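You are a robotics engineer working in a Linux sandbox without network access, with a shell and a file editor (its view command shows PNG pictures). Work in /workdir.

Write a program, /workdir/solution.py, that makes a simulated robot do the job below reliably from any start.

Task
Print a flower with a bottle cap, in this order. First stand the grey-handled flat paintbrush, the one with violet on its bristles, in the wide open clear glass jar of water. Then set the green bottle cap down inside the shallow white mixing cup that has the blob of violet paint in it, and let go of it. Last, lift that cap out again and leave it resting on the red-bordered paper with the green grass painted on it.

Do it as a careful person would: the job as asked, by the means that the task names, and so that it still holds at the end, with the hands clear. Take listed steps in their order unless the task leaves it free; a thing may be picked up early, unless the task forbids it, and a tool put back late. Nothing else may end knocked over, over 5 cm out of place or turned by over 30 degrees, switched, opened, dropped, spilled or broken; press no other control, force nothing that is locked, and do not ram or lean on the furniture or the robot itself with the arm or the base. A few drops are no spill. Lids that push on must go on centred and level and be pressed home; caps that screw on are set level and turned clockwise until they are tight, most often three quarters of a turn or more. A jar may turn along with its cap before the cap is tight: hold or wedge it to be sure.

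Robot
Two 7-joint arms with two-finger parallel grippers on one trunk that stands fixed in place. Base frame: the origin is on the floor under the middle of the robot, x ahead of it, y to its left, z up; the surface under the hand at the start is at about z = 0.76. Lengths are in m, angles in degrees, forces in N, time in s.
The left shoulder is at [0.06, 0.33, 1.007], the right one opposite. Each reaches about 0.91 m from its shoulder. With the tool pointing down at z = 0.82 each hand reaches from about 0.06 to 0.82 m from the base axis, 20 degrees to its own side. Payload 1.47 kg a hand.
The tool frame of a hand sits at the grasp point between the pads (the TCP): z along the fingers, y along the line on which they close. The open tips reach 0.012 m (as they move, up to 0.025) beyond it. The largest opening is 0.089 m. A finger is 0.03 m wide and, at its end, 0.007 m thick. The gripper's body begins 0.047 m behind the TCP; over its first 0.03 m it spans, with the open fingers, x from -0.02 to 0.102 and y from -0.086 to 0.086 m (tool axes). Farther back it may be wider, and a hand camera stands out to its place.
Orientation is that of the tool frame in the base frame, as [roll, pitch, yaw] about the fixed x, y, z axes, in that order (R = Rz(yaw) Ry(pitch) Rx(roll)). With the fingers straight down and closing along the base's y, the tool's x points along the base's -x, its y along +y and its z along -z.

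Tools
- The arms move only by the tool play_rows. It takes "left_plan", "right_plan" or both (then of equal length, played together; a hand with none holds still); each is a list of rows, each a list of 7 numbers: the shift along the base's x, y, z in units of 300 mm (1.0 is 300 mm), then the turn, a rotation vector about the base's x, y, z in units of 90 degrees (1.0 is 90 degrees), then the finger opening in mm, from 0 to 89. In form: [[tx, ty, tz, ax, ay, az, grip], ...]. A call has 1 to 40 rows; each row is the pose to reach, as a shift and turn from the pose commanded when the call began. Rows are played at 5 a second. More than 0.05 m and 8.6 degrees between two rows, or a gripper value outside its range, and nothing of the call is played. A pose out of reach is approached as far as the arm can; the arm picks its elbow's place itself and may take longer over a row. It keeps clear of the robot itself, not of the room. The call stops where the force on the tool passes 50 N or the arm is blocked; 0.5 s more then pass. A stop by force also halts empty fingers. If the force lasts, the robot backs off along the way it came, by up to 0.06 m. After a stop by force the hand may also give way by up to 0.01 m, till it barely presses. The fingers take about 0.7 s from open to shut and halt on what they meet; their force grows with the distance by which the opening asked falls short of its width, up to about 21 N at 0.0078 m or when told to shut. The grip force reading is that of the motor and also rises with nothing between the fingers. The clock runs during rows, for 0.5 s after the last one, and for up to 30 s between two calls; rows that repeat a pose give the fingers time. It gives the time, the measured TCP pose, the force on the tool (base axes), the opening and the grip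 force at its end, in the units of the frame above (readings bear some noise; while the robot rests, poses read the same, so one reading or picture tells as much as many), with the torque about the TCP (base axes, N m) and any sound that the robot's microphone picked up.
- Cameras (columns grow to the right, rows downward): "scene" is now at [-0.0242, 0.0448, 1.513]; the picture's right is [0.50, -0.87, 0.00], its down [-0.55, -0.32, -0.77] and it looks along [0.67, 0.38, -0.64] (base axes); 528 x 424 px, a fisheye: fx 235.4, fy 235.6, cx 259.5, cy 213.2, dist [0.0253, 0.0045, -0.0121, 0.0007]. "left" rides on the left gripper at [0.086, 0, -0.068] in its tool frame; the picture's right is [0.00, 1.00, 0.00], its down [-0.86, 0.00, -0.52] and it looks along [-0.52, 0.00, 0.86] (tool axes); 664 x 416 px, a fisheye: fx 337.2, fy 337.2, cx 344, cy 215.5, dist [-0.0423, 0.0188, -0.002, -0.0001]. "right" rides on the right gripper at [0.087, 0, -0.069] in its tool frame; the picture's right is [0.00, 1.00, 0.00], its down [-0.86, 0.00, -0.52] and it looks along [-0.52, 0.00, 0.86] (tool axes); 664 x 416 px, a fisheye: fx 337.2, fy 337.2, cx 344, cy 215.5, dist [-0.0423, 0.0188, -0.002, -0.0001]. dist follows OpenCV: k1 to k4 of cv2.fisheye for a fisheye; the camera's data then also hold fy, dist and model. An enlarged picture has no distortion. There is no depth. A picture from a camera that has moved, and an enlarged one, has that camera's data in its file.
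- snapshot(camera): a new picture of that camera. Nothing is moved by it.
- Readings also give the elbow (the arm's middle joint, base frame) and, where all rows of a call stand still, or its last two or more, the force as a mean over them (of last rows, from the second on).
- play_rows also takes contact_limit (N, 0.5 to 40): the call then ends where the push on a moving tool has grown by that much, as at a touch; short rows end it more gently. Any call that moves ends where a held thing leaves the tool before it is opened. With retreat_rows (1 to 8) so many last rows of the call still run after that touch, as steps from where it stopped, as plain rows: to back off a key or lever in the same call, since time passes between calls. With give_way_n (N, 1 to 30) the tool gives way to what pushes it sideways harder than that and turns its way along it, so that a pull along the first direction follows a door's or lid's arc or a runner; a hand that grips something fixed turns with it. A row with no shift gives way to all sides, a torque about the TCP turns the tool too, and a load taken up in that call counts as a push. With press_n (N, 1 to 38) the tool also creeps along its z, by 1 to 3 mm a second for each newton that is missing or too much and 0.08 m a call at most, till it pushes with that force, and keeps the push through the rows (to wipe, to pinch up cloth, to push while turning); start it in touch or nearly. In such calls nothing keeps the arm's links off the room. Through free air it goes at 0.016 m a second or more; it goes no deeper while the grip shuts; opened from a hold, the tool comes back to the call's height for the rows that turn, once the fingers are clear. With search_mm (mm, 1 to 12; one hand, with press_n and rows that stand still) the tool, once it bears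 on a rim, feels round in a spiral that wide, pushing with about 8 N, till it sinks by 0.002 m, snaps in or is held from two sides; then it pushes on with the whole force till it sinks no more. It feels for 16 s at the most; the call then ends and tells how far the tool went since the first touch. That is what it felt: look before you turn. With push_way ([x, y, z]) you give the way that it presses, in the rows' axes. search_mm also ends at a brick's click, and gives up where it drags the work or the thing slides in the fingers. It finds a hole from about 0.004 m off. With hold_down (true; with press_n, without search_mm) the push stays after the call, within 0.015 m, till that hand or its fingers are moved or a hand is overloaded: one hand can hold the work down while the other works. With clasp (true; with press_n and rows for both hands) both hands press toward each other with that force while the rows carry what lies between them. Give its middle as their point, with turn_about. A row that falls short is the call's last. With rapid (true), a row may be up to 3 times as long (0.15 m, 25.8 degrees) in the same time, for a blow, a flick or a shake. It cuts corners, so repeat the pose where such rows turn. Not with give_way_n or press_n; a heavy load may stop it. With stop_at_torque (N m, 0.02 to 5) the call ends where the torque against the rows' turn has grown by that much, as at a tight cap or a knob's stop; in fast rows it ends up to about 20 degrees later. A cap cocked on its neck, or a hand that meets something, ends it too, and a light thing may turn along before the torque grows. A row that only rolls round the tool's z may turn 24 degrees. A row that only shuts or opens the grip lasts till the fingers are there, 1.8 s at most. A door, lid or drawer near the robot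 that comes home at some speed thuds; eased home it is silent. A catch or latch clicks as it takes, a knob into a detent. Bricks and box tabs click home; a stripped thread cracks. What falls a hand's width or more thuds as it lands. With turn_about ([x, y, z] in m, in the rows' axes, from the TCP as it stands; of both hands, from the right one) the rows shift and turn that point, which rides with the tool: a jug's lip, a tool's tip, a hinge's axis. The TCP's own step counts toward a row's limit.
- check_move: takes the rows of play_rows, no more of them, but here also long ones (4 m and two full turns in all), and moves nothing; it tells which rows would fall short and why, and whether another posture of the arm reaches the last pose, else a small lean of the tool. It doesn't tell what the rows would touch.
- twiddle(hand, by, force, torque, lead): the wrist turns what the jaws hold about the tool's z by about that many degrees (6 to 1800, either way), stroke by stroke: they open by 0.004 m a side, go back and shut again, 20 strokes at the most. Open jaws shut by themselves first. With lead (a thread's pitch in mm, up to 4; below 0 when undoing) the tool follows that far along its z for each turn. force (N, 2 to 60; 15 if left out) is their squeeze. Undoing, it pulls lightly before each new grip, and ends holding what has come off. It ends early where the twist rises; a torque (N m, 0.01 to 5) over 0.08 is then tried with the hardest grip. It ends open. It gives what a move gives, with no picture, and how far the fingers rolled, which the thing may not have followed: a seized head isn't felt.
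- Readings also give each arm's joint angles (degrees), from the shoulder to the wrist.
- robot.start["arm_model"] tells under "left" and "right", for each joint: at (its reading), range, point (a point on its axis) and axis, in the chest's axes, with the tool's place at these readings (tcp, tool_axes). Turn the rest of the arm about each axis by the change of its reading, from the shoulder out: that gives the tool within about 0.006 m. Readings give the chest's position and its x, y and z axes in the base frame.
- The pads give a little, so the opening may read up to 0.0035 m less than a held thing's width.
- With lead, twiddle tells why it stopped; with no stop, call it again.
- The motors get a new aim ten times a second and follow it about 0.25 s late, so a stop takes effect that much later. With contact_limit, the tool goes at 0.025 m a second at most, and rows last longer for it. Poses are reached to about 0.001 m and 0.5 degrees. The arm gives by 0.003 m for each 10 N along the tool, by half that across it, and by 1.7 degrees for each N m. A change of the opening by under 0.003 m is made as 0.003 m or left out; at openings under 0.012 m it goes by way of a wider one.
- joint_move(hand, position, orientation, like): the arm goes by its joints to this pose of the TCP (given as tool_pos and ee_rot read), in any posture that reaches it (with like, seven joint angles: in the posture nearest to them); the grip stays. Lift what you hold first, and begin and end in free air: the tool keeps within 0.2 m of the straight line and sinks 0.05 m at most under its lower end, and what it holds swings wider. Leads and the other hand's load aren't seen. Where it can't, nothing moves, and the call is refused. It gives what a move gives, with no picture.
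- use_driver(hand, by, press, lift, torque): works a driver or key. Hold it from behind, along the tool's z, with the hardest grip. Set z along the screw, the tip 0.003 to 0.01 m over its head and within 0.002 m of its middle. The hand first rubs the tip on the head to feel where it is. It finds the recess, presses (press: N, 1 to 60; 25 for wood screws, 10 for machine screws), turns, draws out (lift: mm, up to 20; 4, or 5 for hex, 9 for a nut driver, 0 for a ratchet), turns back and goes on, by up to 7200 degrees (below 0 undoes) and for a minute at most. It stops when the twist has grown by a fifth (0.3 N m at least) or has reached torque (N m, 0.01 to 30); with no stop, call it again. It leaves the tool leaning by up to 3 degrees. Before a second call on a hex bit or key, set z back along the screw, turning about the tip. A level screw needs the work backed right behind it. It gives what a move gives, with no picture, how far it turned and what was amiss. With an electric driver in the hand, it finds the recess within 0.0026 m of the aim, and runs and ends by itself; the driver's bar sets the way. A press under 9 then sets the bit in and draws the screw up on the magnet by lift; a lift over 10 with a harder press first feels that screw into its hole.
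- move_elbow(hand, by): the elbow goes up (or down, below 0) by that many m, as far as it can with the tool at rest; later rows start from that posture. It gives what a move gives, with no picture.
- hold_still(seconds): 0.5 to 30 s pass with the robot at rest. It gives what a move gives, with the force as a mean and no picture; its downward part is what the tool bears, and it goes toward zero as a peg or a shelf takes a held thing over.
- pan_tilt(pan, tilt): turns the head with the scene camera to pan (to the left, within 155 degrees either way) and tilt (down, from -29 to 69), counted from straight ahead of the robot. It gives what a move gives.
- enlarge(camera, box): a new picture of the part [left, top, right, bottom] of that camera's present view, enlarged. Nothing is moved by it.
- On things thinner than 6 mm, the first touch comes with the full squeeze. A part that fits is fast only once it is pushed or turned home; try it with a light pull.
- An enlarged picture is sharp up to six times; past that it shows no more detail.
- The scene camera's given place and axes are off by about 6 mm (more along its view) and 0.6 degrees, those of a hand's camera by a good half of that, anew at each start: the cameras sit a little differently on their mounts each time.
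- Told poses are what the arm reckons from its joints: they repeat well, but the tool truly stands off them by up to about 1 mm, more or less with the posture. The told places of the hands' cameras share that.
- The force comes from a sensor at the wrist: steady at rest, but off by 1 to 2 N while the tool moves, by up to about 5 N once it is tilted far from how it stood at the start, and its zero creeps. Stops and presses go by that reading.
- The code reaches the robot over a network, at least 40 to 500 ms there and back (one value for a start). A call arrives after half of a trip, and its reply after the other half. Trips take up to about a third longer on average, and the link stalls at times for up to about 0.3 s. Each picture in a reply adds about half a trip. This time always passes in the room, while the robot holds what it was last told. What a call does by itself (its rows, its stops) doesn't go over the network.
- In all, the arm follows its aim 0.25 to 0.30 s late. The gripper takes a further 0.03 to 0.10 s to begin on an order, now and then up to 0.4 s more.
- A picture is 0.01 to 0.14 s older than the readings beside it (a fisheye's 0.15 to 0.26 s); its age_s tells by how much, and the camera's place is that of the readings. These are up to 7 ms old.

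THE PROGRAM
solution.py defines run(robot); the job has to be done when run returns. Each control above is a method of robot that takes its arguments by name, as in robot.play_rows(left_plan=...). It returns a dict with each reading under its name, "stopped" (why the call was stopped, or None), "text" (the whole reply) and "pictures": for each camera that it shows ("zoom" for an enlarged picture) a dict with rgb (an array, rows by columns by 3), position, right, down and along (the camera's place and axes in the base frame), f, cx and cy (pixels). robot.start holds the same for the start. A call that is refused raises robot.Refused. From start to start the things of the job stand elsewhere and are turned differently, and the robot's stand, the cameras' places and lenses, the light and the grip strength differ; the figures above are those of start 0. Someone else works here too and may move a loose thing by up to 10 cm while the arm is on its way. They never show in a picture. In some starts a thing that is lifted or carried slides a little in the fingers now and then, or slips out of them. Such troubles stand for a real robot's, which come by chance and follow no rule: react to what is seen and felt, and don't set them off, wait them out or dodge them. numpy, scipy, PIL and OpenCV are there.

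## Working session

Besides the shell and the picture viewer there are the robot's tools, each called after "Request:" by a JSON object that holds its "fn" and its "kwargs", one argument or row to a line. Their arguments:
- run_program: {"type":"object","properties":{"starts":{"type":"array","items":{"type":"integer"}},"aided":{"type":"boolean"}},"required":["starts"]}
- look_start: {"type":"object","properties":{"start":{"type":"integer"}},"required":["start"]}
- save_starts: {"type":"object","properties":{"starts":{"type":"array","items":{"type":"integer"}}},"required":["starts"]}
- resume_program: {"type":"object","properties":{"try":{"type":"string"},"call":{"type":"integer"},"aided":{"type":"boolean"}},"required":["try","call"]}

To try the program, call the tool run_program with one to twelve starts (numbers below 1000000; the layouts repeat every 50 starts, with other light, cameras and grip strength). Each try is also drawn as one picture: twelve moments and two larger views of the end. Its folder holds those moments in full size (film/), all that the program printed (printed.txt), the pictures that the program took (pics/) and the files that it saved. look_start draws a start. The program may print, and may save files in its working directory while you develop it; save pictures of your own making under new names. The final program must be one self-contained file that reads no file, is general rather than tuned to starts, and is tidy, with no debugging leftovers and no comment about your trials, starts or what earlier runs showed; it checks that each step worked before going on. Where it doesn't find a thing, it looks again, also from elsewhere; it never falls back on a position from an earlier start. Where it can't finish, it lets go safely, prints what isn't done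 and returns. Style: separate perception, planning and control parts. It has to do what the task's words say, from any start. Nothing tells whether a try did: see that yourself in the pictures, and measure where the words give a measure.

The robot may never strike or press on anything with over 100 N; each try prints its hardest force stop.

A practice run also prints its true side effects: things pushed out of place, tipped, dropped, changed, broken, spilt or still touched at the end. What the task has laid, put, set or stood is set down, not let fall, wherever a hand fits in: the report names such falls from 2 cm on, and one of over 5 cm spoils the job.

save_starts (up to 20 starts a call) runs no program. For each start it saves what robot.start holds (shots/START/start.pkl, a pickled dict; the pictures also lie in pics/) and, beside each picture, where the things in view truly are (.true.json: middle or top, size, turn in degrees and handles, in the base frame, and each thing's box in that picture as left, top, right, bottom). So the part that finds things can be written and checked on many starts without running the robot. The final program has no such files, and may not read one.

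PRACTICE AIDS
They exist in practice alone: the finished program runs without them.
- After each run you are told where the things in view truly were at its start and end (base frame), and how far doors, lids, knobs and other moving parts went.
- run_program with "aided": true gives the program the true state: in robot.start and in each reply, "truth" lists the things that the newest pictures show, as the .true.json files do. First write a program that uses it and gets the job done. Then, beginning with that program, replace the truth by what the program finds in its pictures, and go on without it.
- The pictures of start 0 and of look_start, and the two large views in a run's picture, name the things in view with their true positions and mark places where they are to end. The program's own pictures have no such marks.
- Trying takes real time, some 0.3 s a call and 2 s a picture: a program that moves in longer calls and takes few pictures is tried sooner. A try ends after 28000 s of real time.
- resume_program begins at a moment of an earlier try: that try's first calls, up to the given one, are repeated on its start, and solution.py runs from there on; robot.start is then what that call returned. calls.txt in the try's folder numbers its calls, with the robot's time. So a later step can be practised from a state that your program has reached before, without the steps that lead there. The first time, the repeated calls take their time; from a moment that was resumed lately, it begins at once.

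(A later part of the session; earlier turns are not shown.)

View /workdir/view/a.png

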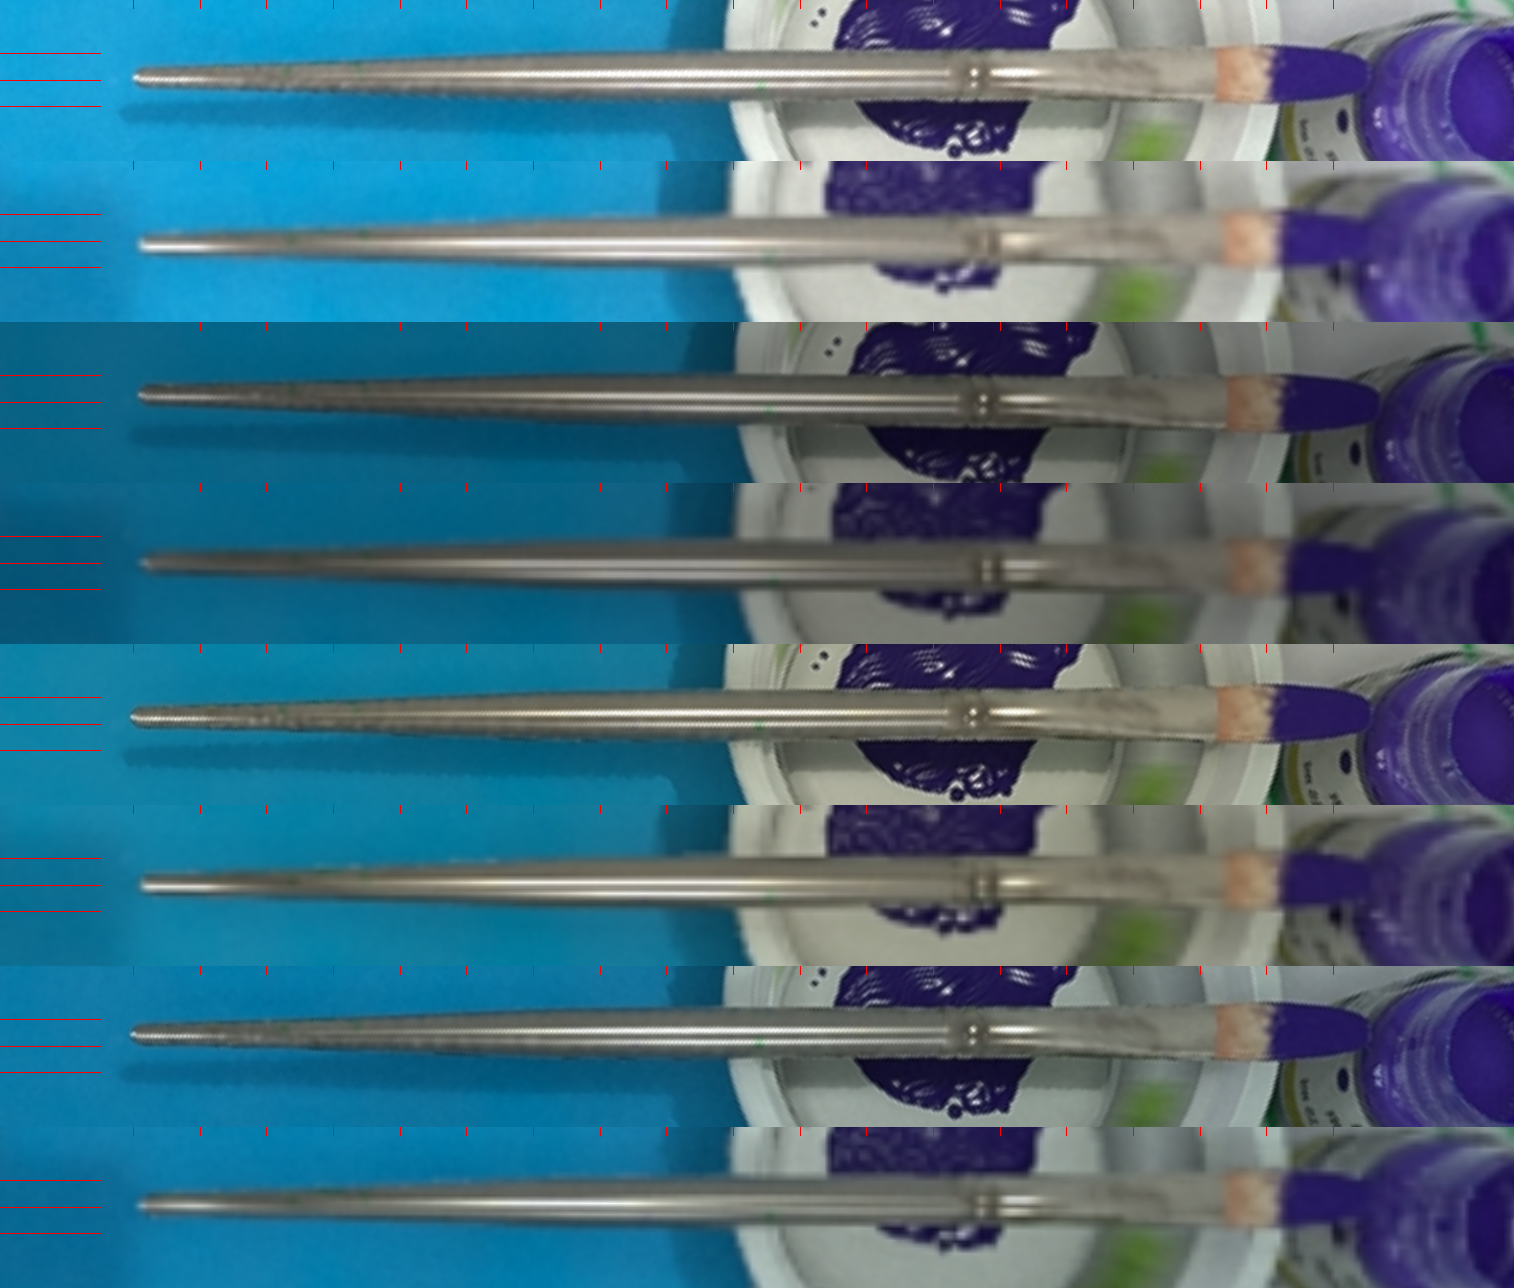

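```bash
cd /workdir && wc -l dev/core.py && sed -n 1,420p dev/core.py
```

```text
977 dev/core.py
"""Prints a flower: stands the brush in the water jar, dips the bottle cap in the paint, sets it on the paper.

The right hand moves the brush while the left hand's camera watches the jar; then the left hand moves the cap.
Lengths are in metres, angles in degrees, places in the base frame.
"""
import itertools
from collections import namedtuple

import cv2
import numpy as np
from scipy import ndimage
from scipy.spatial.transform import Rotation as Rot

TABLE = 0.760
JAR_MOUTH, JAR_TOP, JAR_FLOOR = 0.0283, TABLE + 0.0875, TABLE + 0.008
CUP_RIM, CUP_TOP, CUP_FLOOR = 0.0425, TABLE + 0.0305, TABLE + 0.002
CAP_RADIUS, CAP_HEIGHT = 0.014, 0.013
BRUSH_LENGTH, BRUSH_PAINT, BRUSH_GRIP = 0.187, 0.171, 0.032  # from the butt: tip, edge of the paint, grip
PAPER_HALF = np.array([0.1025, 0.0715])  # half the length and width of the red border

CAMERA = np.array([0.086, 0.0, -0.069])  # a hand camera's place, in tool axes
FINGER_TIP, FINGER_HALF = 0.025, 0.015  # reach of nearly shut fingers beyond the TCP; half their width
UP = np.array([0.0, 0.0, 1.0])

Brush = namedtuple("Brush", "butt way")
Paper = namedtuple("Paper", "middle heading")


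# ---------------------------------------------------------------- geometry

def unit(v):
    return v / np.linalg.norm(v, axis=-1, keepdims=True)


def level(degrees):
    a = np.radians(degrees)
    return np.stack([np.cos(a), np.sin(a), np.zeros_like(a)], -1)


def bearing(v):
    return np.degrees(np.arctan2(v[1], v[0]))


def apart(a, b):
    """Distance on the level."""
    return np.linalg.norm(np.asarray(a)[..., :2] - np.asarray(b)[..., :2], axis=-1)


def at_height(xy, z):
    xy = np.asarray(xy, float)[..., :2]
    return np.concatenate([xy, np.broadcast_to(z, xy.shape[:-1])[..., None]], -1)


def turned(points, heading):
    """Level offsets of points given as (along, across) a heading, or each of several headings."""
    way = level(np.asarray(heading, float))[..., None, :]
    return points[:, :1] * way + points[:, 1:] * np.cross(UP, way)


def grid(*axes):
    return np.array(list(itertools.product(*axes)), float)


def ramp(value, low, high):
    return np.clip((value - low) / (high - low), 0, 1)


def climb(score, x, step, rounds, reach=2):
    """Maximises a vectorised score on ever finer grids around x."""
    offsets = grid(*[range(-reach, reach + 1)] * len(x))
    offsets = offsets[np.argsort(np.abs(offsets).sum(1), kind="stable")]
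    step = np.array(step, float)
    for _ in range(rounds):
        trials = x + offsets * step
        values = score(trials)
        x, step = trials[np.argmax(values)], step * 0.6
    return x, values.max()


# ---------------------------------------------------------------- perception

class Picture:
    """A fisheye or enlarged picture with its camera's geometry."""

    def __init__(self, data, shift=0.0, gains=1.0):
        self.rgb = cv2.GaussianBlur(np.float32(data["rgb"] * gains), (0, 0), 0.7)
        self.position = np.array(data["position"]) + shift
        self.axes = np.array([data["right"], data["down"], data["along"]])
        self.focal = np.array([data["f"], data.get("fy", data["f"])])
        self.centre = np.array([data["cx"], data["cy"]])
        self.dist = list(data["dist"]) if data.get("model") == "fisheye" else None

    def bend(self, angle):
        return angle * np.polyval(self.dist[::-1] + [1.0], angle * angle)

    def project(self, points):
        q = (points - self.position) @ self.axes.T
        if self.dist is None:
            scale = 1 / np.maximum(q[..., 2], 1e-3)
        else:
            r = np.hypot(q[..., 0], q[..., 1]) + 1e-9
            scale = self.bend(np.minimum(np.arctan2(r, q[..., 2]), 1.3)) / r
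        return self.centre + self.focal * q[..., :2] * scale[..., None]

    def rays(self, pixels):
        xy = (np.asarray(pixels, float) - self.centre) / self.focal
        if self.dist is not None:
            r = np.linalg.norm(xy, axis=-1, keepdims=True) + 1e-9
            angles = np.linspace(0, 1.3, 200)
            xy = xy / r * np.tan(np.interp(r, self.bend(angles), angles))
        return unit(at_height(xy, 1.0) @ self.axes)

    def on_plane(self, pixels, point, normal=UP):
        rays = self.rays(pixels)
        return self.position + rays * (((point - self.position) @ normal) / (rays @ normal))[..., None]

    def scale(self, point):
        """Pixels to the metre at a point."""
        return self.focal[0] / np.linalg.norm(point - self.position)

    def read(self, layer, pixels):
        flat = np.float32(pixels.reshape(-1, 2))
        padded = np.pad(flat, ((0, -len(flat) % 1024), (0, 0))).reshape(-1, 1024, 2)
        values = cv2.remap(layer, padded, None, cv2.INTER_LINEAR).reshape(-1, *layer.shape[2:])
        return values[:len(flat)].reshape(*pixels.shape[:-1], *layer.shape[2:])

    def sample(self, layer, points):
        return self.read(layer, self.project(points))

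    def colours(self, points):
        return self.sample(self.rgb, points)


class TopView:
    """A picture redrawn on a level plane, as seen from above; rows run along x, columns along y."""

    def __init__(self, picture, centre, z, half, cell):
        self.picture, self.cell, self.z = picture, cell, z
        self.origin = np.array(centre[:2]) - half
        steps = np.arange(int(2 * half / cell) + 1)
        self.points = self.place(np.stack(np.meshgrid(steps, steps, indexing="ij"), -1))
        self.pixels = picture.project(self.points)
        self.rgb = self.draw(picture.rgb)
        self.seen = self.draw(np.ones(picture.rgb.shape[:2], np.float32)) > 0.99

    def draw(self, layer):
        return self.picture.read(layer, self.pixels)

    def place(self, cells):
        return at_height(self.origin + np.asarray(cells) * self.cell, self.z)

    def moved(self, layer, by):
        """The layer as read at a level offset from each cell."""
        shift = np.array([[1, 0, -by[1] / self.cell], [0, 1, -by[0] / self.cell]])
        return cv2.warpAffine(layer, shift, layer.shape[::-1])

    def ring(self, layers, radius):
        """Mean round a circle of layers that belong to evenly spaced directions from its middle."""
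        ways = level(np.arange(len(layers)) * 360 / len(layers))
        return sum(self.moved(layer * self.seen, way * radius) for layer, way in zip(layers, ways)) / len(ways)

    def stencil(self, layer, offsets):
        """Mean of a layer at these level offsets from each cell."""
        cells = np.round(offsets[:, :2] / self.cell).astype(int)
        reach = np.abs(cells).max()
        kernel = np.zeros((2 * reach + 1,) * 2, np.float32)
        np.add.at(kernel, tuple(cells.T + reach), 1 / len(cells))
        return cv2.filter2D(np.float32(layer), -1, kernel, borderType=cv2.BORDER_CONSTANT)

    def peaks(self, layer, least):
        """Places of the local maxima over a least value, the highest first."""
        cells = np.argwhere((layer == ndimage.maximum_filter(layer, int(0.03 / self.cell))) & (layer > least))
        return list(self.place(cells[np.argsort(-layer[tuple(cells.T)])]))


def green(rgb):
    r, g, b = np.moveaxis(rgb, -1, 0)
    return ramp((g - np.maximum(1.2 * r, b)) / (g + 10), 0.05, 0.25)


def violet(rgb):
    r, g, b = np.moveaxis(rgb, -1, 0)
    return ramp((r + 2) / (g + 2), 0.8, 1.1) * ramp(b / (np.maximum(g, 0.8 * r) + 8), 1.3, 1.8)


def peach(rgb):
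    r, g, b = np.moveaxis(rgb, -1, 0)
    return ramp(r / (g + 2), 1.03, 1.15) * ramp(r / (b + 2), 1.1, 1.3)


def red(rgb):
    r, g, b = np.moveaxis(rgb, -1, 0)
    return ramp((r - g) / (r + 20), 0.04, 0.14) * ramp(b / (g + 1), 0.8, 0.95) * ramp(r / (b + 1), 0.8, 0.95)


def blue(rgb):
    r, g, b = np.moveaxis(rgb, -1, 0)
    return ramp((np.minimum(g, b) - r) / (g + 10), 0.25, 0.45) * ramp(b / (g + 1), 0.8, 1.0)


def grey(rgb):
    r, g, b = np.moveaxis(rgb, -1, 0)
    return ramp(np.minimum(g, b) / (r + 1), 0.55, 0.7) * ramp(r / (np.maximum(g, b) + 1), 0.2, 0.45)


def contrast(a, b):
    return ramp(np.abs(a - b).max(-1), 6, 30)


def blobs(mask):
    """Middle pixel and area of each patch of a mask, the largest first."""
    _, _, stats, middles = cv2.connectedComponentsWithStats(np.uint8(mask))
    return sorted(zip(middles[1:], stats[1:, cv2.CC_STAT_AREA]), key=lambda blob: -blob[1])


def white_gains(picture):
    """Channel gains that take a camera's colour cast out of the pale things it sees."""
    low, high = picture.rgb.min(2), picture.rgb.max(2)
    pale = picture.rgb[(low > 0.72 * high) & (low > 80) & (high < 250)]
    return 1 / np.median(pale / pale[:, 1:2], 0) if len(pale) > 1000 else np.ones(3)


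# Edges of an open finger as its camera sees them: two ends and the way out, from the pad's face, in tool axes.
FINGER_EDGES = [((0.0106, 0, 0.0097), (-0.0094, 0, 0.0097), (0, 0, 1)),
                ((-0.0138, 0, 0.0046), (-0.0138, 0, -0.0124), (-1, 0, 0)),
                ((0.0156, 0.003, 0.0095), (0.0156, 0.006, 0.0095), (0, 0, 1)),
                ((0.0156, 0.0073, 0.0076), (0.0156, 0.0073, 0.0006), (0, 1, 0))]


def camera_shift(picture, tcp, tool, opening):
    """How far a hand camera sits off its told place, in tool axes, from the outline of its own open fingers."""
    points, along, outward = [], [], []
    for mirror, (a, b, out) in itertools.product(([1, 1, 1], [1, -1, 1]), FINGER_EDGES):
        points += list((np.linspace(a, b, 8) + [0, opening / 2, 0]) * mirror)
        along += [np.subtract(b, a) * mirror] * 8
        outward += [np.multiply(out, mirror)] * 8
    points = tcp + np.array(points) @ tool.T
    pixels = picture.project(points)
    normals = unit(picture.project(points + 0.01 * np.array(along) @ tool.T) - pixels)[:, ::-1] * [1, -1]
    out = picture.project(points + 1e-4 * np.array(outward) @ tool.T) - pixels
    normals *= np.sign((out * normals).sum(1, keepdims=True))
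    shift = np.zeros(3)
    for width, step, rounds in ((3.0, 0.002, 3), (1.0, 0.0006, 5)):
        light = cv2.GaussianBlur(np.clip(picture.rgb.max(2), 50, 110), (0, 0), 0.8 * width)

        def edge(shifts):
            at = picture.project(points - (shifts @ tool.T)[:, None])
            return (picture.read(light, at + width * normals) - picture.read(light, at - width * normals)).mean(1)

        shift, score = climb(edge, shift, [step] * 3, rounds, reach=3)
    return shift if score > 18 else np.zeros(3)


def find_jar(picture, near, half=0.2, least=0.45):
    """Middle of the glass jar's mouth, which shows as a thin dark ring; or None."""
    view = TopView(picture, near, JAR_TOP, half + JAR_MOUTH, 0.0007)
    light = np.log(view.rgb[..., 1:].mean(2) + 20)
    lines = [ramp(np.minimum(view.moved(light, step), view.moved(light, -step)) - light, 0, 0.08)
             for step in 0.002 * level(np.arange(0, 180, 7.5))]
    rims = [cv2.dilate(lines[k] - lines[k - 12], np.ones((2, 2))) for k in range(24)]
    score = view.ring(rims * 2, JAR_MOUTH)
    score -= cv2.GaussianBlur(score, (0, 0), 0.006 / view.cell)
    return next(iter(view.peaks(score, least)), None)


def find_cup(picture, near, half=0.2, paint=0.02):
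    """Middle of the rim of the white cup whose floor shows at least this share of violet; or None."""
    view = TopView(picture, near, CUP_TOP, half + CUP_RIM, 0.001)
    ways = level(np.arange(0, 360, 7.5))
    light = np.log(picture.rgb[..., 0] + 30)
    flat = view.draw(light)
    edges = [ramp(view.moved(flat, -step) - view.moved(flat, step), 0, 0.3) for step in 0.0015 * ways]
    floor = at_height(grid(*[np.linspace(-0.02, 0.02, 15)] * 2), CUP_FLOOR - CUP_TOP)

    def outline(places):
        rim = at_height(places, CUP_TOP)[:, None] + CUP_RIM * ways
        return ramp(picture.sample(light, rim - 0.0008 * ways) - picture.sample(light, rim + 0.0008 * ways), 0, 1).mean(1)

    for place in view.peaks(view.ring(edges, CUP_RIM), 0.47):
        if violet(picture.colours(place + floor)).mean() >= paint:
            return at_height(climb(outline, place[:2], [0.0007] * 2, 4)[0], CUP_TOP)
    return None


def find_cap(picture, near, half=0.5):
    """Middle of the top of the green cap, by the outline of a standing cylinder; or None."""
    layer = green(picture.rgb)
    ways = level(np.arange(0, 360, 10.0))
    top = TABLE + CAP_HEIGHT

    def outline(places):
        edge = at_height(places, top)[:, None] + CAP_RADIUS * ways
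        edge[..., 2] -= CAP_HEIGHT * (((edge - picture.position) * ways).sum(-1) < 0)
        inside = 2 * picture.sample(layer, edge - 0.0012 * ways) + picture.sample(layer, edge - 0.006 * ways)
        return (inside / 3 - picture.sample(layer, edge + 0.0012 * ways)).mean(1)

    fits = []
    for pixel, area in blobs(cv2.erode(layer, np.ones((3, 3))) > 0.5):
        place = picture.on_plane(pixel, (top - CAP_HEIGHT / 2) * UP)
        share = area / (np.pi * (CAP_RADIUS * picture.scale(place)) ** 2)
        if picture.rays(pixel)[2] < -0.3 and 0.25 < share < 3 and apart(place, near) < half:
            fits.append(climb(outline, place[:2], [0.002] * 2, 6))
    place, score = max(fits, key=lambda fit: fit[1], default=(None, 0))
    return at_height(place, top) if score > 0.5 else None


def find_paper(picture, near, half=0.25):
    """The sheet with a red border and green strokes on it; or None."""
    view = TopView(picture, near, TABLE, half + 0.1, 0.0025)
    border = cv2.dilate(view.draw(cv2.dilate(red(picture.rgb), np.ones((3, 3)))), np.ones((2, 2)))
    run = np.linspace(-1, 1, 60)
    outline = np.vstack([grid(run, [-1, 1]), grid([-1, 1], run)]) * PAPER_HALF
    best, paper = 0.3, None
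    for heading in np.arange(0, 180, 2.0):
        score = view.stencil(border, turned(outline, heading))
        if score.max() > best:
            best, paper = score.max(), Paper(view.place(np.unravel_index(score.argmax(), score.shape)), heading)
    if paper is None:
        return None
    sheet = picture.colours(paper.middle + turned(grid(run, run) * PAPER_HALF, paper.heading))
    return paper if green(sheet).mean() > 0.003 and blue(sheet).mean() < 0.2 else None


def sight_brush(picture, z=TABLE + 0.02):
    """Where the brush's butt and the edge of its paint show on a level plane; or None."""
    back = np.arange(0.012, 0.150, 0.003)
    width = np.interp(BRUSH_PAINT - back, [0, 0.03, 0.06], [0.0013, 0.0028, 0.0038])

    def colours(trials, along, across=0.0):
        offsets = turned(np.column_stack(np.broadcast_arrays(along, across)), trials[:, 2])
        return picture.colours(at_height(trials, z)[:, None] + offsets)

    def likeness(trials):
        sides = [contrast(colours(trials, -back, sign * (width - 0.0008)), colours(trials, -back, sign * (width + 0.0008)))
                 for sign in (-1, 1)]
        handle = (np.minimum(*sides) + sum(sides)) / 3 * grey(colours(trials, -back))
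        painted = violet(colours(trials, np.array([0.001, 0.003, 0.006])))
        bare = peach(colours(trials, np.array([-0.001, -0.003, -0.005])))
        return 0.7 * handle.mean(1) + 0.15 * (painted + bare).mean(1)

    spread = np.ones((9, 9))
    fits = []
    for pixel, _ in blobs(cv2.dilate(peach(picture.rgb), spread) * cv2.dilate(violet(picture.rgb), spread) > 0.3)[:12]:
        x, y, _ = picture.on_plane(pixel, z * UP)
        trials = grid([x - 0.002, x, x + 0.002], [y - 0.002, y, y + 0.002], np.arange(0, 360, 1.0))
        fits.append(climb(likeness, trials[np.argmax(likeness(trials))], [0.0007, 0.0007, 0.4], 4))
    fit, score = max(fits, key=lambda fit: fit[1], default=(None, 0))
    if score < 0.55:
        return None
    along = -np.arange(0.08, 0.26, 0.0005)
    middle, left, right = (colours(fit[None], along, across)[0] for across in (0, 0.006, -0.006))
    there = np.minimum(contrast(middle, left), contrast(middle, right)) * grey(middle)
    paint = at_height(fit, z)
    return np.array([paint + along[np.argmax(np.cumsum(there - 0.5))] * level(fit[2]), paint])


def locate_brush(first, second, z):
    """The brush in space, from two pictures taken to either side of it; or None if they disagree."""
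    sights = sight_brush(first, z), sight_brush(second, z)
    if sights[0] is None or sights[1] is None:
        return None
    ends = []
    for a, b in zip(*sights):
        across = np.cross(a - first.position, sights[0][1] - sights[0][0])
        end = second.on_plane(second.project(b), a, unit(across))
        if np.linalg.norm(np.cross(end - a, unit(a - first.position))) > 0.012:
            return None
        ends.append(at_height(end, max(end[2], TABLE + 0.002)))
    if abs(np.linalg.norm(ends[1] - ends[0]) - BRUSH_PAINT) > 0.015:
        return None
    way = unit(ends[1] - ends[0])
    return Brush((ends[0] + ends[1] - BRUSH_PAINT * way) / 2, way)


def change(picture, before):
    """How much each pixel differs from an earlier picture taken from the same place."""
    rows, columns = np.indices(picture.rgb.shape[:2])
    earlier = before.colours(before.position + picture.rays(np.stack([columns, rows], -1)))
    return np.abs(picture.rgb - earlier).max(2)


def find_bristles(picture, before, expected, normal):
    """Middle of the paint on the held brush, which lies in the plane between the pads; or None."""
    r, g, b = np.moveaxis(picture.rgb, -1, 0)
    places = []
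    for pixel, area in blobs((b > 1.7 * g + 5) & (r > 0.65 * g) & (change(picture, before) > 25)):
        place = picture.on_plane(pixel, expected, normal)
        if 1.5e-5 < area / picture.scale(place) ** 2 < 2.5e-4 and np.linalg.norm(place - expected) < 0.08:
            places.append(place)
    return min(places, key=lambda place: np.linalg.norm(place - expected), default=None)


def handle_in_jar(picture, before, jar):
    """Whether a handle that was not there before now rises out of the jar's mouth."""
    layer = change(picture, before)
    leans = grid(np.arange(0, 360, 3.0), np.radians(np.arange(10, 42, 1.5)), [0.016, 0.021, 0.026])
    way = level(leans[:, 0]) * np.sin(leans[:, 1:2]) + UP * np.cos(leans[:, 1:2])
    mouth = jar + level(leans[:, 0]) * leans[:, 2:]
    points = mouth[:, None] + way[:, None] * np.linspace(0, 0.065, 20)[:, None]
    aside = 0.007 * unit(np.cross(way, mouth - picture.position))[:, None]
    middle, left, right = (picture.sample(layer, points + k * aside) for k in (0, 1, -1))
    return ramp(middle - np.maximum(left, right), 5, 20).mean(1).max() > 0.6


def clutter(picture, centre, half=0.08):
    """Points round a place that show something other than the bare table or the green cap."""
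    view = TopView(picture, centre, TABLE + 0.01, half, 0.002)
    bare = np.maximum(blue(view.rgb), green(view.rgb)) > 0.3
    return view.points[ndimage.binary_opening(view.seen & ~bare, np.ones((3, 3)))]


def paint_pots(picture, centre, half=0.16):
    """Points round a place that show a patch of violet, such as the open paint pot."""
    view = TopView(picture, centre, TABLE + 0.025, half, 0.002)
    return view.points[ndimage.binary_opening(violet(view.rgb) > 0.5, np.ones((3, 3)))]


# ---------------------------------------------------------------- planning

class ArmModel:
```

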